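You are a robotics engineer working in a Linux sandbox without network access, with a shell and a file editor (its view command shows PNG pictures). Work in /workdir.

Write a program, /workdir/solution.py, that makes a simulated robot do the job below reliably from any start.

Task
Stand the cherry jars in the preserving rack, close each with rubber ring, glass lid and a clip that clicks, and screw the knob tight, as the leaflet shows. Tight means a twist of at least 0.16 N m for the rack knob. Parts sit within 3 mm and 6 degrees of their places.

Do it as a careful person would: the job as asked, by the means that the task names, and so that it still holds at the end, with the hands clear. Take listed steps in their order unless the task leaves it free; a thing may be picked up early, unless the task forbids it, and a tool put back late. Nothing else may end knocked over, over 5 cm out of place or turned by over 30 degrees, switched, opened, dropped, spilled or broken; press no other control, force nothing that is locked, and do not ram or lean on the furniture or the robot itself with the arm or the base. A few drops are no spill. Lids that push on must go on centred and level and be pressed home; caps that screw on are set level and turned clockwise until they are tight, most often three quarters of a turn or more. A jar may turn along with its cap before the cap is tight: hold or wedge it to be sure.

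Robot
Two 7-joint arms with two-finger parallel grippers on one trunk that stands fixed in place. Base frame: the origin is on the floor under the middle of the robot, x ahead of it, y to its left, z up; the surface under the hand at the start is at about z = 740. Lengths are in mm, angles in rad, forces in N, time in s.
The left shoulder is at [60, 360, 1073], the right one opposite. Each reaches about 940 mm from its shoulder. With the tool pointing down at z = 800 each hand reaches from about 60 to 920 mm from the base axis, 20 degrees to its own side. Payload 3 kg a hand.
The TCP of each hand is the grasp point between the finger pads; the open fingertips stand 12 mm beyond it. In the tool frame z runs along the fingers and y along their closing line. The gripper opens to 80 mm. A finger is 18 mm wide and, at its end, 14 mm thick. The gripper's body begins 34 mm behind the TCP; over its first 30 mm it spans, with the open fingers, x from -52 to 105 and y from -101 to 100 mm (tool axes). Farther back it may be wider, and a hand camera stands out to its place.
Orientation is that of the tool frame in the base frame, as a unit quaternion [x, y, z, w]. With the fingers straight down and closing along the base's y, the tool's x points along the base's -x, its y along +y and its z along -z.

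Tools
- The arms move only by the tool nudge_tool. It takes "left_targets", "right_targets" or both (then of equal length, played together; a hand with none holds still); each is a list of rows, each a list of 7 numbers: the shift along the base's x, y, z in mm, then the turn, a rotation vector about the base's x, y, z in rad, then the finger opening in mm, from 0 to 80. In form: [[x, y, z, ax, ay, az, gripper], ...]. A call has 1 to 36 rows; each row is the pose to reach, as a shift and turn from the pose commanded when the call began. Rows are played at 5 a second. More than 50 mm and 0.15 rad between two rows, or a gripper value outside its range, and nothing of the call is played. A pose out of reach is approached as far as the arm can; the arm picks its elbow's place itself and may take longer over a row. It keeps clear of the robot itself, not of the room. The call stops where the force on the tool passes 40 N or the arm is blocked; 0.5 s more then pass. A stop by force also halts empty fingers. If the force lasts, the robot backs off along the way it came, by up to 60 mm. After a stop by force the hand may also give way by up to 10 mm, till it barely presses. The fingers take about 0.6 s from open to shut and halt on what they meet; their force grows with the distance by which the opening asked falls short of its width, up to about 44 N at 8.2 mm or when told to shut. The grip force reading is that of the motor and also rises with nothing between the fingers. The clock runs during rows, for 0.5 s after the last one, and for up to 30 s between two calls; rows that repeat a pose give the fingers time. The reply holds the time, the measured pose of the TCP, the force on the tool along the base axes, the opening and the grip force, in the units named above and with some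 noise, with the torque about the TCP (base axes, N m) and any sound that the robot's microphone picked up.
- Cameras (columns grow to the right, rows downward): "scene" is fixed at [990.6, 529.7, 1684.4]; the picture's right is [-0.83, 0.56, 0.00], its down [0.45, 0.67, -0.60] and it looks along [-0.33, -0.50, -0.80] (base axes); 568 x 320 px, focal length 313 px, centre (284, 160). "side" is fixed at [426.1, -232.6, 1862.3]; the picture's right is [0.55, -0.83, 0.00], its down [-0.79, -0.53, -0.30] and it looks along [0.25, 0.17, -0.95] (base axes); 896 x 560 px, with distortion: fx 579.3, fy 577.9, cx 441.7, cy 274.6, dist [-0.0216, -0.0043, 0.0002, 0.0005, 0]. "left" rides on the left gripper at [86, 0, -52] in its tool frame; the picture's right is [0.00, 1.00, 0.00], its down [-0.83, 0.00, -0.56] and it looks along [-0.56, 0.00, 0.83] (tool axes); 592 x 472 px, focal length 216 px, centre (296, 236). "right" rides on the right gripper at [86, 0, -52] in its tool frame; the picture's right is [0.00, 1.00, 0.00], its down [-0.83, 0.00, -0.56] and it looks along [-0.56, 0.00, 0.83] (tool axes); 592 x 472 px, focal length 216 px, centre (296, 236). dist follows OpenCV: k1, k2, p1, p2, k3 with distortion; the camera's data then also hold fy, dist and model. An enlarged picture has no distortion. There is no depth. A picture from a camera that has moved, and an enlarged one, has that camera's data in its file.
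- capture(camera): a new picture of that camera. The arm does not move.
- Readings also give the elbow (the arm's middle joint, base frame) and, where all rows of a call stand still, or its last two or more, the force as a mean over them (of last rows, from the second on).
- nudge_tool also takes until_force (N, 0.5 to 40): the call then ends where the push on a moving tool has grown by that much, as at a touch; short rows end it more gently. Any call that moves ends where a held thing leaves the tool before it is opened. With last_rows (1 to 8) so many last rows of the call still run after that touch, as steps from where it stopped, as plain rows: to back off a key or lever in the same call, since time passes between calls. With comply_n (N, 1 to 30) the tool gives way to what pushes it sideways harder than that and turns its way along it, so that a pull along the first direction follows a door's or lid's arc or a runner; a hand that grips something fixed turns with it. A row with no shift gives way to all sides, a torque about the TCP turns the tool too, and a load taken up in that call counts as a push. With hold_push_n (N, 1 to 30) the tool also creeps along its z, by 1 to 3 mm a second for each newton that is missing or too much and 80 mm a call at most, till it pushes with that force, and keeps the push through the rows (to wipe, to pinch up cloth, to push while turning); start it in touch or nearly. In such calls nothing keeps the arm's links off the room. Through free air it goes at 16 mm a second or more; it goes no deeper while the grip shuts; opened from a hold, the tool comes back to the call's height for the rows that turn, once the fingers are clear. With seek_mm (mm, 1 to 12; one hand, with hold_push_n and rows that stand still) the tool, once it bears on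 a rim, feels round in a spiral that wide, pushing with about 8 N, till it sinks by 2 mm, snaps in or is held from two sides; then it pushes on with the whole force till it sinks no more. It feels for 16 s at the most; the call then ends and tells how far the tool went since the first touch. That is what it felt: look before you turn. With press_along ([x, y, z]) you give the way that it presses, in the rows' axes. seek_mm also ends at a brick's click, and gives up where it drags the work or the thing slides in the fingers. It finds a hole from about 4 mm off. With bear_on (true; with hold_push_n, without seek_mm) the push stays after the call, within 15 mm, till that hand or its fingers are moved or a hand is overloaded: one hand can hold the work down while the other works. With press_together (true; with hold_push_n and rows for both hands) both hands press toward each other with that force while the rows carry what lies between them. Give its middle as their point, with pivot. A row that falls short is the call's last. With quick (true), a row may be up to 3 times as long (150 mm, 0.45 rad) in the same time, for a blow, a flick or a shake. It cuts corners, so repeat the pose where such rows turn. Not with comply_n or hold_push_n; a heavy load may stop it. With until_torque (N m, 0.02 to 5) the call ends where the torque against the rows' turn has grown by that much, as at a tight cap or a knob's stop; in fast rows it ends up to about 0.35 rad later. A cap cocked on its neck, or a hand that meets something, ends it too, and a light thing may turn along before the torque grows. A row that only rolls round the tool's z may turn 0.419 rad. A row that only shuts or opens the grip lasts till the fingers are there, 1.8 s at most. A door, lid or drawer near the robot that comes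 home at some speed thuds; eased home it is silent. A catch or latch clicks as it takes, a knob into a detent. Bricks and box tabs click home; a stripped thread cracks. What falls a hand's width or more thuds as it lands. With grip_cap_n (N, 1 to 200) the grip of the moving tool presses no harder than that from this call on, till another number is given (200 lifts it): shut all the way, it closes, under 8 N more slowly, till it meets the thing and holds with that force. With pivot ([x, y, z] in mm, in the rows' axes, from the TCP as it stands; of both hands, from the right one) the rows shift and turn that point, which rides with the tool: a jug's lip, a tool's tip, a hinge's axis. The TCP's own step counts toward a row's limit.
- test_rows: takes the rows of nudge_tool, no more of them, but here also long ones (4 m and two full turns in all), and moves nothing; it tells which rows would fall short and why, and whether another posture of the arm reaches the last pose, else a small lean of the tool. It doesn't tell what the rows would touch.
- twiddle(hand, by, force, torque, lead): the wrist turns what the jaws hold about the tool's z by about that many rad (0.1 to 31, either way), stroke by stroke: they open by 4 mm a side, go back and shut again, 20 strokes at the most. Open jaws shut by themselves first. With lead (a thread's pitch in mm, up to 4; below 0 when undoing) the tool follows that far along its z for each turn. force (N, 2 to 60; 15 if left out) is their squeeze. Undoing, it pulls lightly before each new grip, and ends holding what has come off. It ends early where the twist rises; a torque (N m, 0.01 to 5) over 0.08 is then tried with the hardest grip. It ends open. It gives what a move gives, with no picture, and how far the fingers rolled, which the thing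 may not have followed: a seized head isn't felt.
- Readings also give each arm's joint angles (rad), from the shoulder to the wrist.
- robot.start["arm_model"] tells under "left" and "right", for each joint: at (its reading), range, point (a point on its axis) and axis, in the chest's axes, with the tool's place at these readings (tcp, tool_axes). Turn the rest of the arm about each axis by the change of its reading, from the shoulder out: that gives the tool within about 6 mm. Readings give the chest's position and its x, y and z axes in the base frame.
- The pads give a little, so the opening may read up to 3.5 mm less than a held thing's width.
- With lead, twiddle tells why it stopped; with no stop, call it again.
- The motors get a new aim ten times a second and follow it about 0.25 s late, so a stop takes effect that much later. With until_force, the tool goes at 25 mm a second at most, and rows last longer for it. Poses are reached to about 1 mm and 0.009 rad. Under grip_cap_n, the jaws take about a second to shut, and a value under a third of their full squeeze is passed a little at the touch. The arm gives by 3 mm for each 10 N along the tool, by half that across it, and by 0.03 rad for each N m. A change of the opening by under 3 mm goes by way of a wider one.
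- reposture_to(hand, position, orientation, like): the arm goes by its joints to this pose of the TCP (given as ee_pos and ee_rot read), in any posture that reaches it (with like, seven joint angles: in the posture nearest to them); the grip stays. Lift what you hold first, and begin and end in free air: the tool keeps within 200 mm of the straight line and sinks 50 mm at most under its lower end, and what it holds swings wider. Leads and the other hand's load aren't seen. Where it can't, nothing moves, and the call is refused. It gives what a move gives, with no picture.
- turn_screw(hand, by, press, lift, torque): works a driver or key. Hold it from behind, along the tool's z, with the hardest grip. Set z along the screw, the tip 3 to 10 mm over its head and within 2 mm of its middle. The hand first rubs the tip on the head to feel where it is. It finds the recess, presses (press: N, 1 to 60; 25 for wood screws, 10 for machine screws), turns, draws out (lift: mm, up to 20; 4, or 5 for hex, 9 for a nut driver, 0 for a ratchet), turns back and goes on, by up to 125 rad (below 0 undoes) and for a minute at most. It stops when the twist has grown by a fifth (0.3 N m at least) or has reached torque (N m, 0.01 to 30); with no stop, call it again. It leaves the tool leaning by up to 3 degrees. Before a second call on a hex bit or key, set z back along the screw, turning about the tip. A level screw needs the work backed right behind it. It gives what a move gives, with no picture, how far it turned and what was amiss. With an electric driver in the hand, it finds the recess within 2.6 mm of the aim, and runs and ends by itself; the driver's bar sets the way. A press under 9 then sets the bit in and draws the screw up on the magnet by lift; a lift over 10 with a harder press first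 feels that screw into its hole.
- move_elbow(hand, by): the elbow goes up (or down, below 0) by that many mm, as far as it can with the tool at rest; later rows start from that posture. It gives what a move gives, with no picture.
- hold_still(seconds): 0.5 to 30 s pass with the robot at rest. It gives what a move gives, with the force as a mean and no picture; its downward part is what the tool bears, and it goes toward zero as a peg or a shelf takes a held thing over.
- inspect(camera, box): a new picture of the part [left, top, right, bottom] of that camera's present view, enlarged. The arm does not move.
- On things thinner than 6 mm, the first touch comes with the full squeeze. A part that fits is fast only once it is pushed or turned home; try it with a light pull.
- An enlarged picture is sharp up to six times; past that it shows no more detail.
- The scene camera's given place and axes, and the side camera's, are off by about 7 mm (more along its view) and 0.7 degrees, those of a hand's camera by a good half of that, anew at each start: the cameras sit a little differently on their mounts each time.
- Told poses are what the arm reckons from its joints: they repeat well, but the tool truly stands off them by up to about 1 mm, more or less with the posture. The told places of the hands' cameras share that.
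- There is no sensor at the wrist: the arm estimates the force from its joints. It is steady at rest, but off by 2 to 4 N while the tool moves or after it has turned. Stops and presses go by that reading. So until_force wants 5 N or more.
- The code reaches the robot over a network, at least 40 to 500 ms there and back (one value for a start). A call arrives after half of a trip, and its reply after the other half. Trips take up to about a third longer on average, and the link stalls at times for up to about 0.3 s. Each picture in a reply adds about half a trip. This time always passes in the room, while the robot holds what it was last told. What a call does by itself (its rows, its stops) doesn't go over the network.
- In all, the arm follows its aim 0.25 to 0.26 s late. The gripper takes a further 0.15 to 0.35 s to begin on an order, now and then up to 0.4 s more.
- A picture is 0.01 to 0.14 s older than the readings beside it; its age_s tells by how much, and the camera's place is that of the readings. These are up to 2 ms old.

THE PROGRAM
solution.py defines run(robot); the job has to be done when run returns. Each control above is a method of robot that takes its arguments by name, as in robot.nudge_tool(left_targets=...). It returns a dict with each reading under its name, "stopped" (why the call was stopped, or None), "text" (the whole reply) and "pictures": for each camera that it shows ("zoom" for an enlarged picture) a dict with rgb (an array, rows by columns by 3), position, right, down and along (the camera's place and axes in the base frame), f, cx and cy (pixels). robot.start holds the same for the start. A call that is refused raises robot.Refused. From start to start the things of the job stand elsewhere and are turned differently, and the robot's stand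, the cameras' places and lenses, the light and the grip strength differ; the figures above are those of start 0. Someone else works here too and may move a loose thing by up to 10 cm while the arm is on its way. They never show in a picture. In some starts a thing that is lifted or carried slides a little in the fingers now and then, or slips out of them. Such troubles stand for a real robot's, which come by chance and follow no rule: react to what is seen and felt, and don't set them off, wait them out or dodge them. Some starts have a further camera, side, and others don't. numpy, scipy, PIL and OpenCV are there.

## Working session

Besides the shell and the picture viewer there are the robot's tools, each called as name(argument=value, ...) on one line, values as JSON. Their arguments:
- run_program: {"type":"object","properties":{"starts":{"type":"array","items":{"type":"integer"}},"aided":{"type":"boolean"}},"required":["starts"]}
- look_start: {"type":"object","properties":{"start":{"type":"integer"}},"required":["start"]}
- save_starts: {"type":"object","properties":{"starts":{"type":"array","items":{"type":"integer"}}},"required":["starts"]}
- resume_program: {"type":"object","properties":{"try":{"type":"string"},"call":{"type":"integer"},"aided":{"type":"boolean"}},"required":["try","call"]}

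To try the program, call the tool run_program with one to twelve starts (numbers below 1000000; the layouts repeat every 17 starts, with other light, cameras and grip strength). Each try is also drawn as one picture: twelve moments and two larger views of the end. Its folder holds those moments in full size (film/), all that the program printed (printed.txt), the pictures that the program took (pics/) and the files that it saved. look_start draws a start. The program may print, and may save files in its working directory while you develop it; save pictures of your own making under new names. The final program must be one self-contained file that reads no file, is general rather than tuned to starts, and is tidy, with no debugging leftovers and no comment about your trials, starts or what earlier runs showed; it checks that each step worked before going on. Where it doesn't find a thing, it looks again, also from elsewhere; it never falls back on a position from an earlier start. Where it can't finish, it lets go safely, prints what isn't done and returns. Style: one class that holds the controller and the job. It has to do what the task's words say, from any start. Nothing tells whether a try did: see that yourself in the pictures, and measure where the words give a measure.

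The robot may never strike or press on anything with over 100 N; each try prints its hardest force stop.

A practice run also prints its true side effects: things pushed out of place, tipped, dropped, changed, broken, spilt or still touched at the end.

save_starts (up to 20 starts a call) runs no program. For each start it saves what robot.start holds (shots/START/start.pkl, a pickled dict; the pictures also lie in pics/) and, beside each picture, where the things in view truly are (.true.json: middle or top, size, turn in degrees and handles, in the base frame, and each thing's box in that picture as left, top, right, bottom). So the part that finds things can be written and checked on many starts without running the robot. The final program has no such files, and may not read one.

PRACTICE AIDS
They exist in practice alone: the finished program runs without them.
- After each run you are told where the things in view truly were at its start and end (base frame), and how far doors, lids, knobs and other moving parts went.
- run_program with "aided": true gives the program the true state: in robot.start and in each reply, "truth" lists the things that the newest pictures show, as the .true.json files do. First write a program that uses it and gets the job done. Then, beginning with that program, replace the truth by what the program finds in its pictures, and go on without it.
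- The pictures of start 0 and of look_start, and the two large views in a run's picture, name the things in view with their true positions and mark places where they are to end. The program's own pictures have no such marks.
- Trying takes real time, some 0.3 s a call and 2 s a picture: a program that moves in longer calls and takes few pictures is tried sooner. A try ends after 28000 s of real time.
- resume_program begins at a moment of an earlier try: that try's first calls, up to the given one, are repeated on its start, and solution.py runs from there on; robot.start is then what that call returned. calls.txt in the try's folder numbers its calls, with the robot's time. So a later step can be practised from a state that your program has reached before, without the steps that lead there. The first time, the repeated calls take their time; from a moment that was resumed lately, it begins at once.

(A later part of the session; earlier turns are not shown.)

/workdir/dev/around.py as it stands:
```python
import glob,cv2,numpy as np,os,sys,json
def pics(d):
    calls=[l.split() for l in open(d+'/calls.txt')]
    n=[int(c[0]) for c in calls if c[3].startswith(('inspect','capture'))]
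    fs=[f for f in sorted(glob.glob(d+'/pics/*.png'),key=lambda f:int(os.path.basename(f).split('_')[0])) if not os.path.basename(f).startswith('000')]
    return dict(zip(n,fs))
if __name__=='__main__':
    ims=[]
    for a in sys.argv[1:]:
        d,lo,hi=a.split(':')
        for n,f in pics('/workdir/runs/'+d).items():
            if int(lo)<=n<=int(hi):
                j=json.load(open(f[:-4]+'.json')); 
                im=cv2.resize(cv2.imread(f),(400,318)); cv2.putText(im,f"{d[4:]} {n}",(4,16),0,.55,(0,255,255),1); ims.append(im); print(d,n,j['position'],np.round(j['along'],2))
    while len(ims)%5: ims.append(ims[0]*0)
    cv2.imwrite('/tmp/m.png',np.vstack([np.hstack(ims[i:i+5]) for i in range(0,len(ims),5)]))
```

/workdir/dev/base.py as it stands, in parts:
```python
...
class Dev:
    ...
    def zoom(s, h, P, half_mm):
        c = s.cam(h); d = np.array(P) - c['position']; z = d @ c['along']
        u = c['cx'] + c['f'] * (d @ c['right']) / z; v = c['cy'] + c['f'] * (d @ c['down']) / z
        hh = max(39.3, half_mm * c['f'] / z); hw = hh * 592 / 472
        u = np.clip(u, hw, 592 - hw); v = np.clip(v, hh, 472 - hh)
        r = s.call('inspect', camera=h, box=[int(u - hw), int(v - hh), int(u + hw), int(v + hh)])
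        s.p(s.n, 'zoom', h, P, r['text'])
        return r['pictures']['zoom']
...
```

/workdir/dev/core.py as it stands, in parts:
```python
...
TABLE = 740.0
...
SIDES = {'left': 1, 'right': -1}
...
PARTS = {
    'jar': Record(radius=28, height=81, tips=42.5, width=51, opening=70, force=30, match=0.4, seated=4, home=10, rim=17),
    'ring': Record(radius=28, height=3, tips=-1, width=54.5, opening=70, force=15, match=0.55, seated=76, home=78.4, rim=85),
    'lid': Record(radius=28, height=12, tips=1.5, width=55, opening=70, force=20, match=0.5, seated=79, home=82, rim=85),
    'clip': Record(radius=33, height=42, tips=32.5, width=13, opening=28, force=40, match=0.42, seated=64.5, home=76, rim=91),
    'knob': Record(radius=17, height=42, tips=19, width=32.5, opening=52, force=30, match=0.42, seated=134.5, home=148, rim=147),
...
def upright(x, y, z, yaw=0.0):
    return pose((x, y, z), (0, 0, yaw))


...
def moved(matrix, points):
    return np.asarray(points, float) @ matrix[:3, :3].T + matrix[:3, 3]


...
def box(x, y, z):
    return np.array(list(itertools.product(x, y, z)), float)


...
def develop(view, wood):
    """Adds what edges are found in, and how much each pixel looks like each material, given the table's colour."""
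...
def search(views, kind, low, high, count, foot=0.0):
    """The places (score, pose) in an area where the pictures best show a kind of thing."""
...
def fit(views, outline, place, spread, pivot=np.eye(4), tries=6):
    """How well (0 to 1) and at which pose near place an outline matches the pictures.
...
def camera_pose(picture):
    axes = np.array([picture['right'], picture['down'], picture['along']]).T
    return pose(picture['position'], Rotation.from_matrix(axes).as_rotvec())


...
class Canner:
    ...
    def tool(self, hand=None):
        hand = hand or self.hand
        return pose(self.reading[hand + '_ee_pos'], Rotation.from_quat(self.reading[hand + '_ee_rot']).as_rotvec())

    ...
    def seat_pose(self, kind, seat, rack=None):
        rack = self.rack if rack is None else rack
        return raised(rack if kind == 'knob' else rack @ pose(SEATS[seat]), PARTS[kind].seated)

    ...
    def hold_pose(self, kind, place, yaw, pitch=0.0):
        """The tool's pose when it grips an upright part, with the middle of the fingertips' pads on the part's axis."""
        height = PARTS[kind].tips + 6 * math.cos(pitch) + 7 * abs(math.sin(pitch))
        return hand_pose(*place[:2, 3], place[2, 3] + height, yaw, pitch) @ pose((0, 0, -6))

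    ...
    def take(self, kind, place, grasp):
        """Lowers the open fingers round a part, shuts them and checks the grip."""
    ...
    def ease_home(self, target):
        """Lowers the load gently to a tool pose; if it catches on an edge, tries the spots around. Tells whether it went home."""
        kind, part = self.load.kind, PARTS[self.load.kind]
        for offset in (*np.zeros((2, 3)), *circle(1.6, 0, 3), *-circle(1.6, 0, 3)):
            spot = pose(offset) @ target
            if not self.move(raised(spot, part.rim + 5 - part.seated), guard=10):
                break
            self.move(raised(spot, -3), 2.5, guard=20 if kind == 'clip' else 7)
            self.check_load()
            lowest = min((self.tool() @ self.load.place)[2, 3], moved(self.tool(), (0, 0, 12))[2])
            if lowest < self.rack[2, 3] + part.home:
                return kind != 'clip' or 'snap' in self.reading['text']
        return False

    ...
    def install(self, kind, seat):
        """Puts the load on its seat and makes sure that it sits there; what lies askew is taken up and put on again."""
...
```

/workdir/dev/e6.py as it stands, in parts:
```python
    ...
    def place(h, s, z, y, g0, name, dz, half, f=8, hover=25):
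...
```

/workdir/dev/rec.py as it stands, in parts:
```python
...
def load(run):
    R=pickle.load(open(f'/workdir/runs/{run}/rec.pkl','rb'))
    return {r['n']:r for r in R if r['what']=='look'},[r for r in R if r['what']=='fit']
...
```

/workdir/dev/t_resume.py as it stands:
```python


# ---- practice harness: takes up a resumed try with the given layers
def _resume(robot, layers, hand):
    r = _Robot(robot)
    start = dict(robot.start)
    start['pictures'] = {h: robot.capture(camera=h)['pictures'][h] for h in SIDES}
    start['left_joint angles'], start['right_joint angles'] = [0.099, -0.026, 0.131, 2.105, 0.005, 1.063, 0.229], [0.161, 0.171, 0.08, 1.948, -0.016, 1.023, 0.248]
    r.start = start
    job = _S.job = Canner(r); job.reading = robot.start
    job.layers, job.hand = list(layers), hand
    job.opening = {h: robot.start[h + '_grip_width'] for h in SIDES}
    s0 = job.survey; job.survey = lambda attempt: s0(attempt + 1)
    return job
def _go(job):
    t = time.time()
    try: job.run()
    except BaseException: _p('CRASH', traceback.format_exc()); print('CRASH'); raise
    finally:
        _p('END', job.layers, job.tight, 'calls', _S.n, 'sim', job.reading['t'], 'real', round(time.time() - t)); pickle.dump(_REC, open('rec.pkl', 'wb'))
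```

```bash
cd /workdir/dev; sed -n 330,543p head.py; sed -n 252,268p job.py; cat ../runs/028_start90/pics/009_zoom.json; ls ../runs/028_start90/pics | head -30 | tr '\n' ' '
```

```text
    'knob': ('brown', [band(0, 14, z) for z in (22, 38)], [band(23, 32, 30)], [0]),
    'lying jar': ('cherry', [patch((-34, 26), (-19, 19), 27)], [band(48, 58, 27), patch((-30, 30), (32, 40), 27), patch((-30, 30), (-40, -32), 27)],
                  range(0, 360, 20)),
    'lying clip': ('steel', [patch((-20, 10), (y, y), 6) for y in (-30, 30)] + [patch((9, 9), (-30, 30), 6), patch((12, 21), (-7, 7), 6, 4.5)],
                   [patch((-20, -2), (-20, 20), 6, 3), band(42, 48, 6)], range(0, 360, 15)),
    'lying knob': ('brown', [patch((-2, 18), (-13, 13), 16), patch((-18, -2), (-7, 7), 16)], [band(29, 38, 16)], range(0, 360, 20)),
}


# ---------------------------------------------------------------------------------------- pictures

def project(view, points, place=np.eye(4)):
    seen = moved(inv(view.camera) @ place, points)
    return view.centre + view.f * seen[..., :2] / np.maximum(seen[..., 2:], 1.0)


def sample(image, pixels):
    return cv2.remap(image, np.clip(pixels, -9e3, 9e3).astype(np.float32), None, cv2.INTER_LINEAR)


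def covered(view, points, place):
    """The part of the picture that a convex body covers."""
    corners = np.clip(project(view, points, place), -9e3, 9e3).astype(np.int32)
    return cv2.fillConvexPoly(np.zeros_like(view.clear), cv2.convexHull(corners), 1.0)


def hide(view, points, place):
    view.clear *= 1 - covered(view, points, place)


def hide_gripper(view):
    hide(view, box((-22, 22), (-101, 101), (-60, -33)), view.tool)
    for side in (-1, 1):
        y = lambda *depths: [side * (view.opening / 2 + depth) for depth in depths]
        hide(view, box((-9, 9), y(0, 15.3), (-6, 12.5)), view.tool)
        hide(view, np.vstack([box((-10, 10), y(7, 18), [-4]), box((-10, 10), y(12, 29), (-34, -20))]), view.tool)


def chroma(rgb):
    logs = np.log(rgb.astype(np.float32) + 8)
    return logs[..., ::2] - logs[..., 1:2]


def develop(view, wood):
    """Adds what edges are found in, and how much each pixel looks like each material, given the table's colour."""
    r, g, b = cv2.split(view.rgb.astype(np.float32))
    light = (r + g + b) / 3
    channels = np.dstack([light, 2 * (r - math.exp(wood[0]) * g), 2 * (b - math.exp(wood[1]) * g)])
    view.contrast = channels / (cv2.GaussianBlur(light, (0, 0), 12) + 30)[..., None]
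    red, blue = cv2.split(chroma(cv2.GaussianBlur(view.rgb, (0, 0), 0.6)) - wood)
    ramp = lambda value, none, full: np.clip((value - none) / (full - none), 0, 1).astype(np.float32)
    around = cv2.medianBlur(view.rgb, 35)
    brighter = np.log((light + 20) / (around.mean(2) + 20))
    unlike = np.maximum(brighter, -0.45 * brighter) + 1.5 * norm(chroma(view.rgb) - chroma(around), axis=2)
    view.colours = {
        'steel': ramp(unlike, 0.15, 0.5) * ramp(red + blue, -0.3, -0.2) * ramp(red, 0.4, 0.25),
        'green': ramp(red + blue, -0.1, -0.28),
        'grey': ramp(blue - red, 0.02, 0.32) * ramp(red + blue, -0.25, -0.15) * ramp(red, 0.06, 0),
        'cherry': ramp(red + 2 * blue, 0.25, 0.6) * ramp(red, 0.05, 0.2) * ramp(blue, -0.05, 0.08) * ramp(g, 85, 55),
        'rubber': ramp(red, 0.25, 0.7) * ramp(r, 45, 90),
        'brown': np.sqrt(ramp(red - 0.5 * blue, 0.1, 0.8)) * ramp(red - 3 * blue, -0.1, 0.1) * ramp(red, 1.1, 0.8),
    }


def search(views, kind, low, high, count, foot=0.0):
    """The places (score, pose) in an area where the pictures best show a kind of thing."""
    colour, inside, outside, turns = PATTERNS[kind]
    inside, outside = np.vstack(inside), np.vstack(outside)
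    points = np.vstack([inside, outside])
    weights = np.r_[np.full(len(inside), 1 / len(inside)), np.full(len(outside), -1 / len(outside))]
    size = norm(points[:, :2], axis=1).max()
    cell = 3.0 if size < 150 else 6.0
    rim = int(size / cell) + 2
    x, y = np.meshgrid(*[np.arange(a - rim * cell, b + rim * cell, cell) for a, b in zip(low, high)], indexing='ij')
    scores = np.zeros((len(turns), *x.shape))
    for z in np.unique(points[:, 2]):
        spots, total, trust = np.dstack([x, y, np.full_like(x, TABLE + foot + z)]), 0.0, 1e-6
        for view in views:
            pixels, rays = project(view, spots), spots - view.camera[:3, 3]
            weight = sample(view.clear, pixels) * (rays[..., 2] / norm(rays, axis=2)) ** 4
            total, trust = total + weight * sample(view.colours[colour], pixels), trust + weight
        layer, level = (total / trust).astype(np.float32), points[:, 2] == z
        for score, turn in zip(scores, turns):
            cells = np.round(moved(upright(0, 0, 0, math.radians(turn)), points[level])[:, :2] / cell).astype(int) + rim
            kernel = np.zeros((2 * rim + 1,) * 2, np.float32)
            np.add.at(kernel, tuple(cells.T), weights[level])
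            score += cv2.filter2D(layer, -1, kernel)
    x, y, score, best = (values[rim:-rim, rim:-rim] for values in (x, y, scores.max(0), scores.argmax(0)))
    found = []
    while len(found) < count and score.max() > 0.07:
        at = np.unravel_index(score.argmax(), score.shape)
        found.append((float(score[at]), upright(x[at], y[at], TABLE + foot, math.radians(turns[best[at]]))))
        score[np.hypot(x - x[at], y - y[at]) < max(45, 0.8 * size)] = 0
    return found


def edge_pixels(view, edges, place, pivot):
    """Where the edge points show, their normals there, and how a change of the pose shifts them."""
    pixels = project(view, edges[:, :3], place)
    along = project(view, edges[:, :3] + 0.1 * edges[:, 3:], place) - pixels
    normals = along[:, ::-1] * [-1, 1] / np.maximum(norm(along, axis=1, keepdims=True), 1e-9)
    slopes = [project(view, edges[:, :3], changed(place, step, pivot)) - pixels for step in np.eye(6) / 1000]
    return pixels, normals, 1000 * np.stack(slopes, -1)


def scan(views, outline, place, pivot, reach, count):
    """The changes of the pose within reach that lay the most edge points on edges, the grid's steps and their size in pixels."""
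    outlines = [outline(moved(inv(place), view.camera[:3, 3]), view) for view in views]
    outlines = [edges[::len(edges) // 300 + 1] for edges in outlines]
    sights = [edge_pixels(view, edges, place, pivot) for view, edges in zip(views, outlines)]
    speed = np.max([np.median(norm(slopes, axis=1), axis=0) for _, _, slopes in sights], 0)
    grain = 2.0
    while np.prod(2 * np.round(reach * speed / grain) + 1) > 12000:
        grain *= 1.2
    counts = np.round(reach * speed / grain).astype(int)
    steps = reach / np.maximum(counts, 1)
    cells = np.stack(np.meshgrid(*[np.arange(-n, n + 1) for n in counts]), -1).reshape(-1, 6)
    grid = cells * steps
    turns, score = Rotation.from_rotvec(grid[:, 3:]).as_matrix(), np.zeros(len(grid))
    for view, edges, (_, normals, _) in zip(views, outlines, sights):
        smooth = cv2.GaussianBlur(view.contrast, (0, 0), 1.3)
        gx, gy = (cv2.Sobel(smooth, -1, dx, 1 - dx, scale=1 / 8) for dx in (1, 0))
        sector = np.round(np.arctan2(normals[:, 1], normals[:, 0]) * 12 / np.pi).astype(int) % 12
        for k in np.unique(sector):
            c, s = math.cos(k * np.pi / 12), math.sin(k * np.pi / 12)
            strength = np.maximum(norm(c * gx + s * gy, axis=2) - 1.5 * norm(c * gy - s * gx, axis=2), 0)
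            strength = cv2.dilate(strength / (strength + FAINT) * view.clear, np.ones((2 * int(grain / 2) + 1,) * 2))
            points = moved(inv(pivot), edges[sector == k, :3]) @ turns.transpose(0, 2, 1) + grid[:, None, :3]
            score += sample(cv2.GaussianBlur(strength, (0, 0), grain / 3), project(view, points, place @ pivot)).sum(1)
    changes = []
    while len(changes) < count and score.max() >= 0:
        changes.append(grid[score.argmax()])
        score[np.abs(cells - cells[score.argmax()]).max(1) <= 3] = -1
    return changes, steps, grain


def nearest_edges(view, pixels, normals, width):
    """For each point, how far along its normal the likeliest edge lies, and how much that edge counts."""
    offsets = np.arange(-12, 12.1, 0.5)
    across = pixels[:, None] + offsets[:, None] * normals[:, None]
    profile = np.mean([sample(view.contrast, across + k * normals[:, None, ::-1] * [-1, 1]) for k in range(-2, 3)], 0)
    slope = 2 * norm(gaussian_filter1d(profile, 2.0, axis=1, order=1), axis=2)
    before, here, after = slope[:, :-2], slope[:, 1:-1], slope[:, 2:]
    merit = (here > before) * (here >= after) * here / (here + FAINT) / (1 + (offsets[1:-1] / width) ** 2)
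    best = np.arange(len(merit)), merit.argmax(1)
    bend = np.maximum(2 * here[best] - before[best] - after[best], 1e-6)
    gap = offsets[1:-1][best[1]] + 0.25 * np.clip((after[best] - before[best]) / bend, -1, 1)
    return gap, merit[best] / (1 + (gap / width) ** 2)


def refine(views, outline, place, pivot, spread, change):
    """Draws an outline onto the nearest edges. Returns how well it then matches (0 to 1) and the change of the pose."""
    prior = 20 / np.maximum(spread, 1e-6) ** 2
    for width in (6, 4, 3, 2, 2, 2, 2, 2):
        at = changed(place, change, pivot)
        matrix, pull, weights = np.diag(prior), -prior * change, []
        for view in views:
            pixels, normals, slopes = edge_pixels(view, outline(moved(inv(at), view.camera[:3, 3]), view), at, pivot)
            seen = sample(view.clear, pixels[None])[0] > 0.99
            gap, weight = nearest_edges(view, pixels, normals, width)
            rows = np.einsum('ni,nij->nj', normals, slopes)
            matrix += rows.T @ (rows * (weight * seen)[:, None])
            pull += rows.T @ (weight * seen * gap)
            weights.extend(weight[seen])
        change = change + np.linalg.solve(matrix, pull)
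    return float(sum(weights) / max(len(weights), 45 * len(views))), change


def fit(views, outline, place, spread, pivot=np.eye(4), tries=6):
    """How well (0 to 1) and at which pose near place an outline matches the pictures.

    spread is how far the pose may be off along and about the axes of pivot.
    """
    spread = np.array(spread, float)
    changes, steps, grain = scan(views, outline, place, pivot, spread, tries)
    if grain > 5:
        changes = [change + scan(views, outline, changed(place, change, pivot), pivot, np.minimum(1.5 * steps, spread), 1)[0][0]
                   for change in changes]
    results = [refine(views, outline, place, pivot, spread, change) for change in changes + [np.zeros(6)] * (tries > 1)]
    match, change = max(results, key=lambda result: result[0] - 0.03 * norm(result[1] / (spread + 1e-6)))
    return match, changed(place, change, pivot)


def recognise(views, kinds, place):
    """The best (match, pose, kind) for a part on the table near a place. In doubt it is taken to be turned like that place."""
    found = []
    for kind in kinds:
        middle, roll = pose((0, 0, PARTS[kind].height / 2)), 0.4 * (kind == 'lying knob')
        rough = [fit(views, OUTLINES[kind], upright(*place[:2, 3], TABLE, yaw), (18, 18, 0, roll, 0, 0.27), middle, tries=1)
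                 for yaw in yaw_of(place) + np.radians(range(0, 360, 30))]
        for _, start in rough[:1] + sorted(rough[1:], key=lambda item: -item[0])[:2]:
            match, at = fit(views, OUTLINES[kind], start, (4, 4, 0.5, roll, 0, 0.1), middle, tries=3)
            found.append((match, upright(*(at @ middle)[:2, 3], TABLE, math.atan2(at[1, 0], at[0, 0])), kind))
    return max(found, key=lambda item: item[0] + 0.05 * (angle_between(item[1], place) < 0.3))


def nearest(views, place, count):
    return sorted(views, key=lambda view: apart(view.camera, place))[:count]


def toward_tab(view, place):
    """A ring's pose, turned so that its x points to the tab: the one short stretch outside the ring that has its colour."""
    ring, outside = (sample(view.rgb, project(view, circle(radius, 3, 180), place)[None])[0] for radius in (25, 32.5))
    unlike = norm(chroma(outside) - chroma(ring), axis=1) + 0.5 * np.abs(np.log((outside.mean(1) + 20) / (ring.mean(1) + 20)))
    unlike = gaussian_filter1d(np.minimum(unlike, 0.5), 2, mode='wrap')
    x, y, _ = circle(1, 0, 180)[np.argmax(np.minimum(np.roll(unlike, 9), np.roll(unlike, -9)) - 2 * unlike)]
    return place @ upright(0, 0, 0, math.atan2(y, x))


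def camera_pose(picture):
    axes = np.array([picture['right'], picture['down'], picture['along']]).T
    return pose(picture['position'], Rotation.from_matrix(axes).as_rotvec())


    def forget(self, kind, place):
        if kind in self.loose:
            self.loose[kind] = [other for other in self.loose[kind] if other is not place]

    def measure_load(self):
        """Finds how the part sits in the fingers now, as it may have slid. Tells whether the picture showed that."""
        self.check_load()
        kind = self.load.kind
        view = self.look_at(kind, self.tool() @ self.load.place, 10)
        place = view.tool @ self.load.place
        pivot = inv(place) @ upright(*moved(view.tool, (0, 0, 6)), yaw_of(view.tool))
        spread = (4, 0.5, 8, 0.09, 0.15, 0.02) if kind in ('ring', 'lid') else (1, 0.5, 9, 0.005, 0.01, 0.02)
        match, found = fit([view], OUTLINES[kind], place, spread, pivot)
        if match >= PARTS[kind].match:
            self.load.place = inv(view.tool) @ found
        return match >= PARTS[kind].match

{"position": [465.7, -429.3, 1218.0], "right": [-0.0004, 1.0, 0.0019], "down": [0.9212, -0.0002, 0.3891], "along": [0.3891, 0.0019, -0.9212], "f": 595.8, "cx": 297.4, "cy": -15.9, "age_s": 0.031}000_left.json 000_left.png 000_right.json 000_right.png 000_scene.json 000_scene.png 000_side.json 000_side.png 009_zoom.json 009_zoom.png 011_zoom.json 011_zoom.png 012_right.json 012_right.png 015_right.json 015_right.png 018_right.json 018_right.png 023_zoom.json 023_zoom.png 025_zoom.json 025_zoom.png 026_left.json 026_left.png 029_left.json 029_left.png 032_left.json 032_left.png 036_zoom.json 036_zoom.png 
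```

```bash
cd /workdir/dev; cat > mounts.py <<'E'
# offline: a run's camera mounts (fingers' offset in the camera) from its calibration zooms
import sys,json,glob,os,cv2,numpy as np
from core import *
d='/workdir/runs/'+sys.argv[1]
z=sorted(glob.glob(d+'/pics/*zoom.png'))[:4]
told=camera_pose(dict(position=[86,0,-52],right=[0,1,0],down=[-0.83,0,-0.56],along=[-0.56,0,0.83]))
out={}
for fs in (z[:2],z[2:]):
    views=[]
    for f,o in zip(fs,(14,70)):
        j=json.load(open(f[:-4]+'.json')); rgb=cv2.imread(f)[...,::-1].copy()
        v=Record(rgb=rgb,f=j['f'],centre=np.array([j['cx'],j['cy']])-.5,camera=told,opening=o,clear=np.zeros(rgb.shape[:2],np.float32)); v.clear[4:-4,4:-4]=1
        develop(v,np.array([.2,-.3],np.float32)); views.append(v)
    _,g=fit(views,finger_outline,np.eye(4),(15,15,15,0,0,0)); q,g=fit(views,finger_outline,g,(1,1,1,.008,.008,.008),tries=1)
    out['left' if j['position'][1]>0 else 'right']=(inv(g)@told).round(5).tolist(); print(q,file=sys.stderr)
print('MOUNTS =',out)
E
python3 - <<'E'
s=open('/workdir/dev/job.py').read()
old="""            lowest = min((self.tool() @ self.load.place)[2, 3], moved(self.tool(), (0, 0, 12))[2])
            if lowest < self.rack[2, 3] + part.home:
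"""
new="""            tips = box([0], (-part.width / 2, part.width / 2), [12])
            if moved(self.tool(), [*tips, self.load.place[:3, 3]])[:, 2].min() < self.rack[2, 3] + part.home:
"""
assert old in s
open('/workdir/dev/job.py','w').write(s.replace(old,new))
E
cat head.py job.py > core.py
cat > t_held.py <<'E'

def _held(robot, rack, seat_near, kind='ring'):
    hand = min(SIDES, key=lambda h: abs(robot.start[h + '_grip_width'] - PARTS[kind].width))
    job = _resume(robot, [1, 1, 1, 1], hand)
    job.mount = {h: np.array(m) for h, m in MOUNTS.items()}
    job.opening[hand] = 0
    job.rack = rack; job.leaflet = upright(2000, 0, TABLE)
    seat = min(range(4), key=lambda s: norm(job.seat_pose(kind, s)[:2, 3] - seat_near))
    t = job.tool(); nominal = job.hold_pose(kind, upright(0, 0, 0), 0)
    job.load = Record(kind=kind, place=inv(nominal))
    try: job.install(kind, seat); print('installed')
    except RuntimeError as e: print('error', e)
E
(cat core.py hooks.py t_resume.py; python3 mounts.py 028_start90; cat t_held.py; echo "def run(robot): _held(robot, upright(523, 3, TABLE, math.radians(7)), (472, 42))") > ../solution.py; tail -20 ../solution.py | cut -c1-200; sed -n 172,184p ../runs/028_start90/calls.txt
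```

```text
def _go(job):
    t = time.time()
    try: job.run()
    except BaseException: _p('CRASH', traceback.format_exc()); print('CRASH'); raise
    finally:
        _p('END', job.layers, job.tight, 'calls', _S.n, 'sim', job.reading['t'], 'real', round(time.time() - t)); pickle.dump(_REC, open('rec.pkl', 'wb'))
MOUNTS = {'right': [[0.00084, -0.82893, -0.55936, 86.83967], [1.0, 0.00093, 0.00012, -0.1064], [0.00042, -0.55936, 0.82893, -53.71266], [0.0, 0.0, 0.0, 1.0]], 'left': [[-0.00016, -0.82911, -0.55908, 8

def _held(robot, rack, seat_near, kind='ring'):
    hand = min(SIDES, key=lambda h: abs(robot.start[h + '_grip_width'] - PARTS[kind].width))
    job = _resume(robot, [1, 1, 1, 1], hand)
    job.mount = {h: np.array(m) for h, m in MOUNTS.items()}
    job.opening[hand] = 0
    job.rack = rack; job.leaflet = upright(2000, 0, TABLE)
    seat = min(range(4), key=lambda s: norm(job.seat_pose(kind, s)[:2, 3] - seat_near))
    t = job.tool(); nominal = job.hold_pose(kind, upright(0, 0, 0), 0)
    job.load = Record(kind=kind, place=inv(nominal))
    try: job.install(kind, seat); print('installed')
    except RuntimeError as e: print('error', e)
def run(robot): _held(robot, upright(523, 3, TABLE, math.radians(7)), (472, 42))
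172 413.3 s nudge_tool
173 419.9 s nudge_tool
174 420.2 s inspect
175 422.0 s nudge_tool
176 423.1 s nudge_tool
177 426.1 s nudge_tool
178 428.0 s nudge_tool
179 430.1 s nudge_tool
180 432.6 s nudge_tool
181 435.3 s nudge_tool
182 435.5 s inspect
183 437.5 s inspect
184 441.1 s nudge_tool0.7425921638581248
0.7632148474411702
```

resume_program(try="028_start90", call=181)

```text
start 90: the program ran to its end; ended at 454 s after 13 calls; force stops 0; side effects: none; picture: runs/029_start90/film.png
truly, at the start (base frame, mm): preserving rack middle [523.0, 4.0, 813.0], turned -83.0 degrees; small cherry jar middle [591.0, 287.0, 780.0], turned -79.0 degrees; rubber jar ring middle [383.0, -174.0, 757.0], turned -15.0 degrees; glass jar lid middle [701.0, 54.0, 746.0], turned -35.0 degrees; small cherry jar middle [491.0, 421.0, 780.0], turned -19.0 degrees; rubber jar ring middle [377.0, -247.0, 757.0], turned 5.0 degrees; glass jar lid middle [484.0, -174.0, 746.0], turned -177.0 degrees; small cherry jar middle [427.0, 235.0, 780.0], turned 132.0 degrees; rubber jar ring middle [370.0, -322.0, 757.0], turned 0.0 degrees; glass jar lid middle [627.0, -246.0, 746.0], turned -141.0 degrees; small cherry jar middle [338.0, 315.0, 780.0], turned -99.0 degrees; rubber jar ring middle [363.0, -398.0, 757.0], turned -20.0 degrees; glass jar lid middle [568.0, -339.0, 746.0], turned -39.0 degrees; spring clip middle [613.0, 192.0, 761.0], turned -76.0 degrees; spring clip middle [456.0, 325.0, 761.0], turned 41.0 degrees; spring clip middle [633.0, 391.0, 761.0], turned -157.0 degrees
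truly, at the end (base frame, mm): preserving rack middle [523.0, 3.0, 813.0], turned -83.0 degrees; small cherry jar middle [563.0, 55.0, 784.0], turned -142.0 degrees; rubber jar ring middle [474.0, 41.0, 817.0], turned -26.0 degrees; glass jar lid middle [701.0, 54.0, 746.0], turned -35.0 degrees; small cherry jar middle [575.0, -36.0, 784.0], turned -22.0 degrees; rubber jar ring middle [567.0, 59.0, 817.0], turned 41.0 degrees; glass jar lid middle [484.0, -174.0, 746.0], turned -177.0 degrees; small cherry jar middle [471.0, 43.0, 784.0], turned 91.0 degrees; rubber jar ring middle [487.0, -45.0, 817.0], turned 39.0 degrees; glass jar lid middle [627.0, -246.0, 746.0], turned -141.0 degrees; small cherry jar middle [483.0, -48.0, 784.0], turned -81.0 degrees; rubber jar ring middle [571.0, -34.0, 817.0], turned 152.0 degrees; glass jar lid middle [568.0, -339.0, 746.0], turned -39.0 degrees; spring clip middle [613.0, 192.0, 761.0], turned -76.0 degrees; spring clip middle [456.0, 325.0, 761.0], turned 41.0 degrees; spring clip middle [633.0, 391.0, 761.0], turned -157.0 degrees
installed
```

```bash
cd /workdir/runs; cut -c1-170 029_start90/log.txt
```

```text
put_on ring 1
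    1 nudge 437.3 l [471.5, 42.2, 927.5] F [-0.6, 0.4, -0.4] w 53.8 13.2 J-0.2 
    2 nudge 438.5 l [472.1, 43.1, 926.5] F [-0.4, -0.4, 0.3] w 53.8 13.0 J-0.2 
    3 nudge 441.0 l [471.7, 43.4, 886.0] F [0.9, 0.6, 0.5] w 53.8 13.1 J-0.2 
measure_load
  fit measure_load ring_outline [4] q0.74 [471.6  44.  877.6] y-82.9 t5.5 d [-0.32 -0.08  2.53] [-5.04  1.78  0.01]
find_seat ring 1
  fit find_seat jar_outline [5] q0.52 [471.8  42.6 744.5] y7.0 t0.0 d [-0.06 -0.42  0.48] [-0. -0. -0.]
    6 nudge 447.1 l [471.1, 42.7, 847.3] F [-1.8, 0.7, 0.7] w 53.8 13.9 J-0.0 
    7 nudge 448.4 l [470.8, 42.2, 839.1] F [0.9, 0.0, -0.4] w 53.8 13.1 J0.0 
    8 nudge 450.4 l [471.3, 42.4, 831.2] F [-0.5, 0.0, 1.3] w 53.8 13.3 J0.0 stopped in row 6 (left hand): the force on the tool changed by as much as was asked; the comm
    9 nudge 451.9 l [471.2, 42.4, 831.1] F [-1.6, -1.4, -0.7] w 63.8 0.0 J0.0 
find_fitted ring 1
    10 nudge 453.5 l [472.1, 42.8, 849.2] F [1.3, 1.5, -0.7] w 63.8 0.0 J-0.1 
  fit find_fitted ring_outline [11] q0.82 [470.7  43.1 816.5] y7.2 t0.4 d [-1.06  0.59  0.04] [-0.4  -0.06  0.  ]
```

```bash
cd /workdir/dev; cp core.py core_v9.py; cp core_v8.py ../solution.py; cd ../runs; python3 - <<'E'
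import glob,re,numpy as np
for f in sorted(glob.glob('*/log.txt')):
    L=open(f).read().split('\n'); rack=None; take=None; t0=None
    for i,l in enumerate(L):
        m=re.search(r'rack \[\s*([-\d.]+)\s+([-\d.]+)',l)
        if m and l.startswith('  table'): rack=np.array(m.groups(),float)
        if l.startswith('take '):
            m=re.search(r'take (.*?) \[\s*([-\d.]+)\s+([-\d.]+)',l)
            if m: take=(m.group(1),np.array(m.groups()[1:],float)); n=0
        if ' nudge ' in l and take: 
            n+=1
            if re.search('left the|slipped|no longer|lost|empty',l):
                m=re.search(r'nudge ([\d.]+) \w \[\s*([-\d.]+),\s*([-\d.]+),\s*([-\d.]+)',l); p=np.array(m.groups()[1:],float)
                print(f.split('/')[0],take[0],'call',n,'from pick',round(np.linalg.norm(p[:2]-take[1])),'from rack',rack is not None and round(np.linalg.norm(p[:2]-rack)),'z',p[2])
E
```

```text
012_start40 clip call 5 from pick 0 from rack 326 z 959.8
012_start43 jar call 4 from pick 2 from rack 293 z 795.9
014_start50 clip call 7 from pick 90 from rack 290 z 847.5
014_start52 lid call 5 from pick 1 from rack 307 z 930.9
014_start55 clip call 6 from pick 273 from rack 77 z 959.4
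014_start57 lid call 5 from pick 1 from rack 549 z 928.9
014_start57 lid call 5 from pick 1 from rack 544 z 916.8
018_start16 clip call 6 from pick 1 from rack 268 z 959.4
018_start51 lid call 5 from pick 3 from rack 243 z 931.1
019_start67 lid call 5 from pick 1 from rack 185 z 929.3
019_start67 knob call 5 from pick 0 from rack 404 z 942.5
019_start70 clip call 6 from pick 247 from rack 65 z 959.5
022_start74 clip call 5 from pick 0 from rack 366 z 960.2
022_start75 lid call 5 from pick 1 from rack 279 z 921.3
023_start18 lid call 5 from pick 1 from rack 189 z 929.7
023_start26 ring call 8 from pick 387 from rack 66 z 863.5
023_start26 knob call 5 from pick 1 from rack 213 z 945.6
```

```bash
cd /workdir/runs; for d in 014_start55 019_start70 023_start26; do echo == $d; grep -n "SETBACK\|^END" $d/log.txt | cut -c1-150; grep -m1 -B3 -A22 "left the\|slipped\|no longer\|lost" $d/log.txt | grep -v "^    [0-9]* nudge.*1150\|fit survey" | cut -c1-260 | head -24; done
```

```text
== 014_start55
418:SETBACK 284 the left hand did not get to its goal: stopped in row 11 (left hand): the held thing left the tool; the commanded pose is now the meas
557:END [4, 4, 4, 4] True calls 376 sim 1117.6 real 1769
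    282 nudge 713.1 l [687.2, 245.6, 785.1] F [0.7, -0.1, 0.5] w 14.8 25.0 J-0.5 
put_on clip 3
    283 nudge 715.5 l [687.0, 245.6, 960.3] F [0.1, 0.6, -0.5] w 14.8 25.1 J-0.7 
    284 nudge 718.6 l [648.6, -24.5, 959.4] F [1.0, -0.2, -0.2] w 0.0 19.7 J-0.1 stopped in row 11 (left hand): the held thing left the tool; the commanded pose is now the measured one heard: thud
SETBACK 284 the left hand did not get to its goal: stopped in row 11 (left hand): the held thing left the tool; the commanded pose is now the measured one
free_hand
    285 nudge 720.0 l [650.1, -21.1, 959.4] F [1.0, 0.6, -1.0] w 0.0 19.8 J-0.1 
    286 nudge 721.8 l [650.1, -21.1, 959.4] F [0.9, 0.7, -0.9] w 29.9 0.1 J-0.1 
survey 1
    289 nudge 728.6 l [647.8, 262.1, 1149.7] F [0.5, 2.7, -0.5] w 29.9 0.0 J-0.2 
    291 nudge 731.8 l [487.2, 71.2, 1149.9] F [1.0, 3.3, -0.6] w 29.9 0.0 J-0.2 
    294 nudge 738.1 r [507.3, -399.5, 1149.3] F [1.1, 2.3, -0.7] w 65.2 0.0 J0.1 
    298 nudge 744.7 r [486.9, -9.9, 1149.9] F [1.3, 1.6, -0.7] w 65.2 0.1 J0.2 
== 019_start70
420:SETBACK 287 the left hand did not get to its goal: stopped in row 9 (left hand): the held thing left the tool; the commanded pose is now the measu
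615:END [4, 4, 4, 4] True calls 411 sim 1069.3 real 1749
    285 nudge 627.0 l [575.0, 187.7, 784.5] F [-2.8, -0.2, 0.0] w 14.8 26.2 J0.8 
put_on clip 3
    286 nudge 629.0 l [574.9, 187.6, 959.9] F [0.6, -0.7, -1.6] w 14.8 26.3 J1.0 
    287 nudge 631.4 l [505.4, -49.8, 959.5] F [-1.7, -1.3, 1.1] w 0.0 20.1 J1.1 stopped in row 9 (left hand): the held thing left the tool; the commanded pose is now the measured one heard: thud
SETBACK 287 the left hand did not get to its goal: stopped in row 9 (left hand): the held thing left the tool; the commanded pose is now the measured one
free_hand
    288 nudge 632.4 l [506.5, -46.7, 959.2] F [-1.0, -0.3, 0.7] w 0.0 20.1 J1.1 
    289 nudge 633.8 l [506.6, -46.8, 959.3] F [-0.7, -0.2, 0.6] w 30.0 0.0 J1.1 
survey 1
    290 nudge 637.3 l [508.2, 463.7, 1149.7] F [-3.9, -0.6, -0.1] w 30.0 0.0 J1.1 
    296 nudge 646.7 l [449.5, 559.9, 1149.6] F [-2.6, 0.4, 0.1] w 30.0 0.0 J1.4 
    297 repos 648.0 l [450.1, 559.3, 1150.1] F [-2.4, 1.7, 0.0] w 30.0 0.1 J0.9 
    300 nudge 652.6 r [646.7, -199.5, 1149.5] F [0.1, -8.8, -1.1] w 64.4 0.0 J-0.4 
== 023_start26
553:SETBACK 385 the right hand did not get clear: stopped in row 7 (right hand): the held thing left the tool; the commanded pose is now the measured 
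605:SETBACK 404 no lying knob is where a hand can take it
656:SETBACK 422 no lying knob is where a hand can take it
698:SETBACK 440 the knob is not where it was seen
737:SETBACK 454 no lying knob is where a hand can take it
773:SETBACK 467 no knob is where a hand can take it
817:SETBACK 487 the knob is not where it was seen
859:SETBACK 505 the knob is not where it was seen
899:SETBACK 520 no lying knob is where a hand can take it
937:SETBACK 533 no lying knob is where a hand can take it
988:SETBACK 551 no lying knob is where a hand can take it
1030:SETBACK 569 the knob is not where it was seen
1069:SETBACK 583 no lying knob is where a hand can take it
1108:SETBACK 597 no lying knob is where a hand can take it
1146:SETBACK 610 no lying knob is where a hand can take it
1152:END [4, 4, 4, 4] False calls 614 sim 1753.5 real 2785
  fit measure_load ring_outline [209] q0.89 [636.2 -44.2 875.4] y29.3 t1.0 d [-0.09  0.34  0.76] [ 0.45 -1.18 -0.03]
find_seat ring 1
  fit find_seat jar_outline [210] q0.59 [636.1 -45.7 743.6] y-0.8 t0.0 d [-0.42 -0.72 -0.37] [-0. -0.  0.]
    211 nudge 560.0 r [636.9, -45.5, 863.5] F [0.2, -0.1, -0.5] w 42.6 0.1 J-0.1 stopped in row 1 (right hand): the held thing left the tool; the commanded pose is now the measured one
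    212 nudge 561.2 r [636.6, -45.6, 878.4] F [-1.4, -0.3, -1.0] w 14.6 0.0 J-0.1 
    213 nudge 563.3 r [636.6, -45.6, 878.6] F [-1.0, -0.2, -0.9] w 70.1 0.1 J-0.1 
find_fitted ring 1
    214 nudge 565.6 r [635.9, -45.6, 848.3] F [0.9, -0.5, 1.3] w 70.1 0.1 J-0.1 
  fit find_fitted ring_outline [215] q0.88 [635.9 -45.8 816. ] y179.1 t0.3 d [0.17 0.1  0.35] [0.1  0.27 0.  ]
pick right lid [ 728.8 -299.3  740. ] y-0.0 t0.0 [ 728.8 -299.3  753.5] y10.0 t0.0
    216 nudge 570.2 r [636.0, -45.8, 927.5] F [-0.1, -0.7, 1.5] w 70.1 0.0 J-0.1 
    217 nudge 573.5 r [728.5, -299.7, 927.0] F [0.2, 0.2, 0.4] w 70.1 0.1 J0.1 
    218 nudge 580.5 r [729.0, -299.2, 777.6] F [-0.3, -0.2, 0.3] w 70.1 0.1 J0.1 
  fit pick lid_outline [219] q0.79 [ 728.8 -295.6  739.8] y-0.0 t0.0 d [-0.09  3.68 -0.23] [-0.  0. -0.]
take lid [ 728.8 -295.6  739.8] y-0.0 t0.0 [ 728.8 -295.6  753.3] y10.0 t0.0
    220 nudge 582.9 r [728.3, -295.8, 777.7] F [-0.2, -1.0, 0.7] w 70.1 0.1 J0.1 
    221 nudge 584.2 r [729.0, -295.0, 767.5] F [-0.2, -0.7, 1.1] w 70.1 0.1 J0.1 
    222 nudge 587.2 r [729.0, -295.7, 753.8] F [-0.4, 0.3, -1.0] w 70.1 0.0 J0.1 
    223 nudge 589.3 r [729.0, -295.7, 753.8] F [-0.4, 0.7, -1.1] w 54.7 21.1 J0.1 
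put_on lid 3
    224 nudge 591.6 r [728.7, -295.6, 929.2] F [-0.4, 0.3, -0.9] w 54.7 20.6 J0.1 
    225 nudge 593.8 r [727.1, -138.6, 929.4] F [0.1, 0.1, -0.5] w 54.7 20.6 J0.3 
    226 nudge 596.6 r [727.4, -138.4, 888.8] F [-1.0, -0.2, -0.2] w 54.7 21.0 J0.3 
measure_load
```

```bash
cd /workdir/runs; cat > ../dev/why.py <<'E'
import glob,cv2,numpy as np,os,sys,json
from around import pics
ims=[]
for d in sorted(glob.glob(f'/workdir/runs/{sys.argv[1]}_*')):
    C=[l.split() for l in open(d+'/calls.txt')]; P=pics(d)
    caps=[int(c[0]) for c in C if c[3].startswith('capture')]
    for k,n in enumerate(caps[6::6][:3]):
        prev=[m for m in P if m<n and 'zoom' in P[m]][-1]
        print(d[-9:],'survey at',n,'last zoom',prev,' '.join(f"{float(C[i][1])-float(C[i-1][1]):.1f}" for i in range(prev,n)))
        nxt=[m for m in P if m>n and 'zoom' in P[m]]
        for m in [prev]+nxt[:1]:
            im=cv2.resize(cv2.imread(P[m]),(400,318)); cv2.putText(im,f"{d.split('_')[-1]} {m} {'before' if m==prev else 'after'}",(4,16),0,.55,(0,255,255),1); ims.append(im)
while len(ims)%4: ims.append(ims[0]*0)
cv2.imwrite('/tmp/m.png',np.vstack([np.hstack(ims[i:i+4]) for i in range(0,len(ims),4)]))
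E
cd ../dev; python3 why.py 028
```

```text
_start154 survey at 310 last zoom 307 2.4 3.0 0.2
8_start88 survey at 214 last zoom 211 2.2 2.4 0.0
8_start90 survey at 275 last zoom 269 3.9 1.5 1.5 2.4 2.8 0.2
8_start91 survey at 277 last zoom 267 2.5 1.2 3.0 1.3 2.2 1.9 1.2 1.5 3.3 0.3
8_start92 survey at 72 last zoom 67 2.5 2.6 0.9 1.5 0.2
8_start99 survey at 163 last zoom 160 5.9 4.3 0.2
8_start99 survey at 245 last zoom 242 3.4 3.5 0.3
8_start99 survey at 258 last zoom 242 3.4 3.5 0.3 2.4 0.3 2.5 0.2 3.9 1.8 0.2 2.5 0.3 2.4 0.3 27.6 0.3
```

View /tmp/m.png

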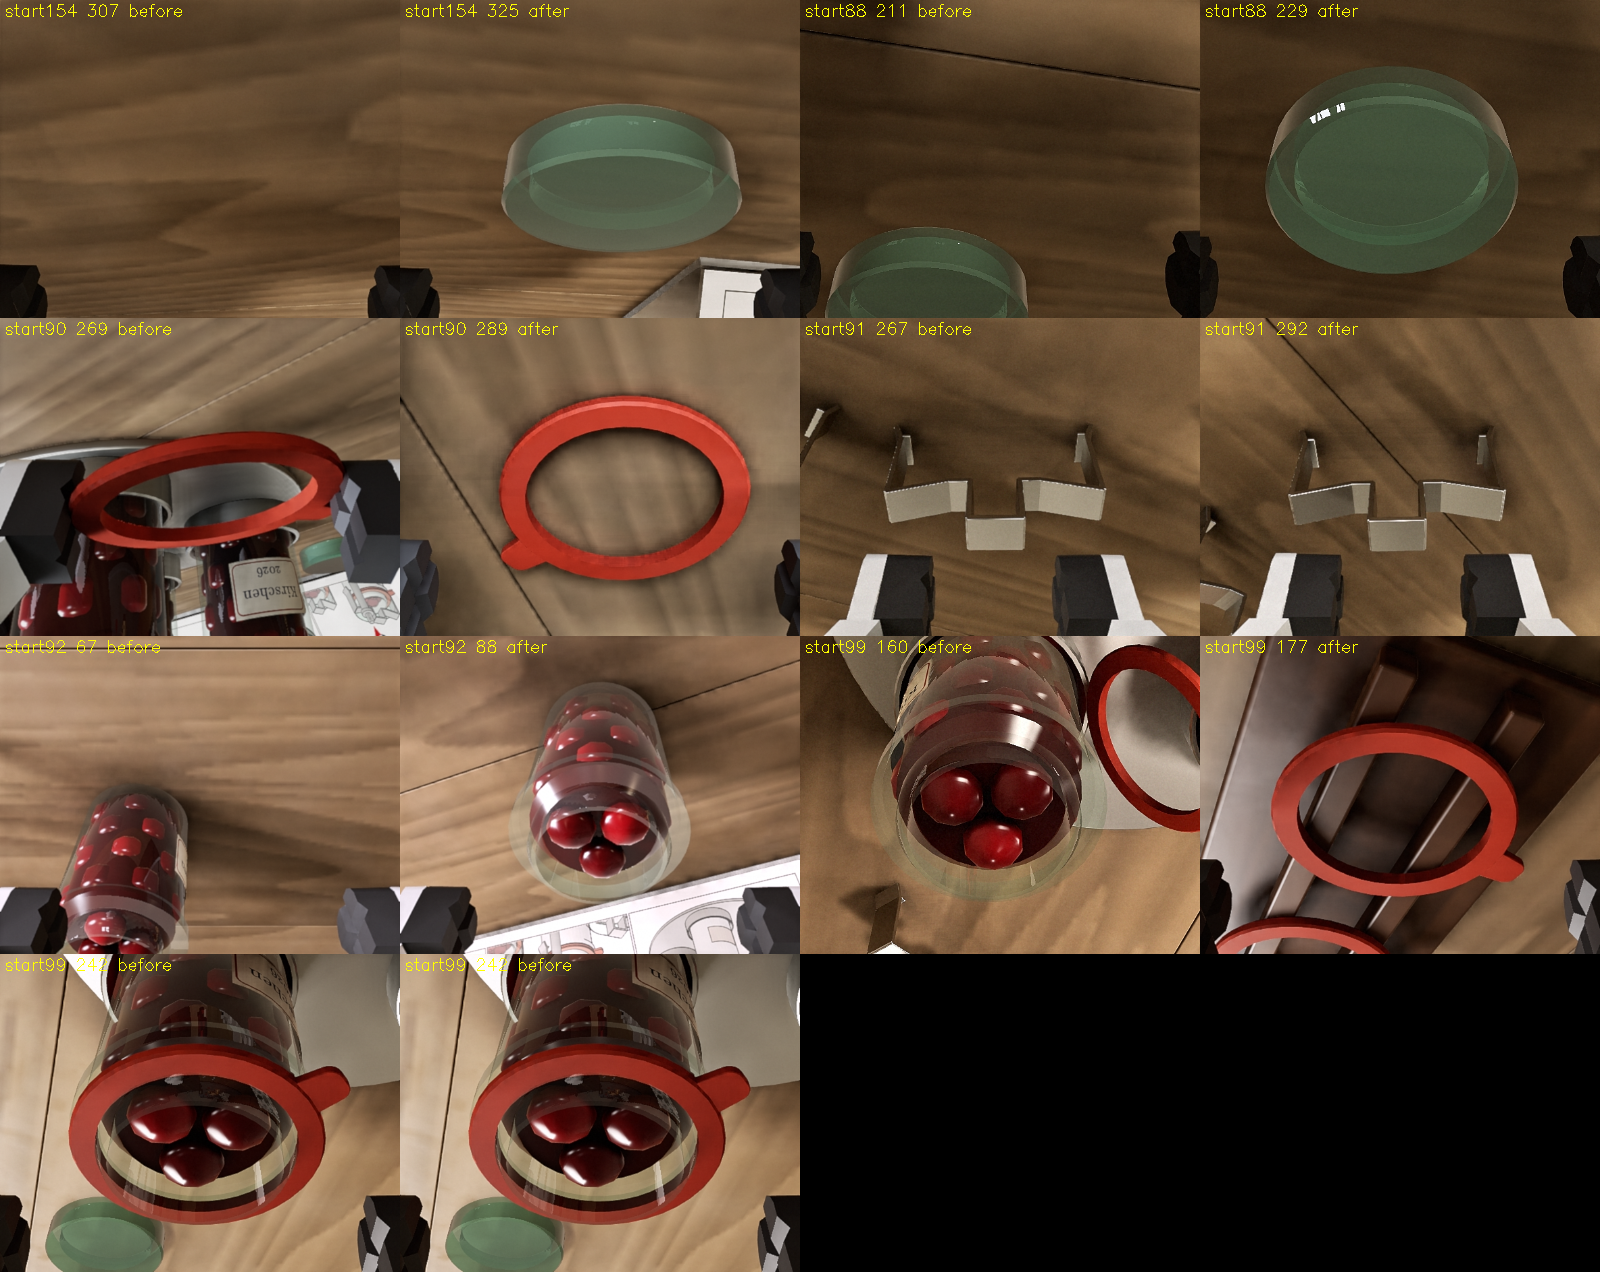

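```bash
cd /workdir/dev; cat head.py job.py > core.py; cmp core.py core_v9.py; cp core.py ../solution.py; diff core_v8.py core.py; python3 -m pyflakes ../solution.py 2>&1 | head; for s in 97 100 104 105 107 109 111 113 115 116 153 171; do ls -d ../runs/*_start$s 2>/dev/null; done
```

```text
1125,1126c1125,1126
<             lowest = min((self.tool() @ self.load.place)[2, 3], moved(self.tool(), (0, 0, 12))[2])
<             if lowest < self.rack[2, 3] + part.home:
---
>             tips = box([0], (-part.width / 2, part.width / 2), [12])
>             if moved(self.tool(), [*tips, self.load.place[:3, 3]])[:, 2].min() < self.rack[2, 3] + part.home:
python3.13: No module named pyflakes
```

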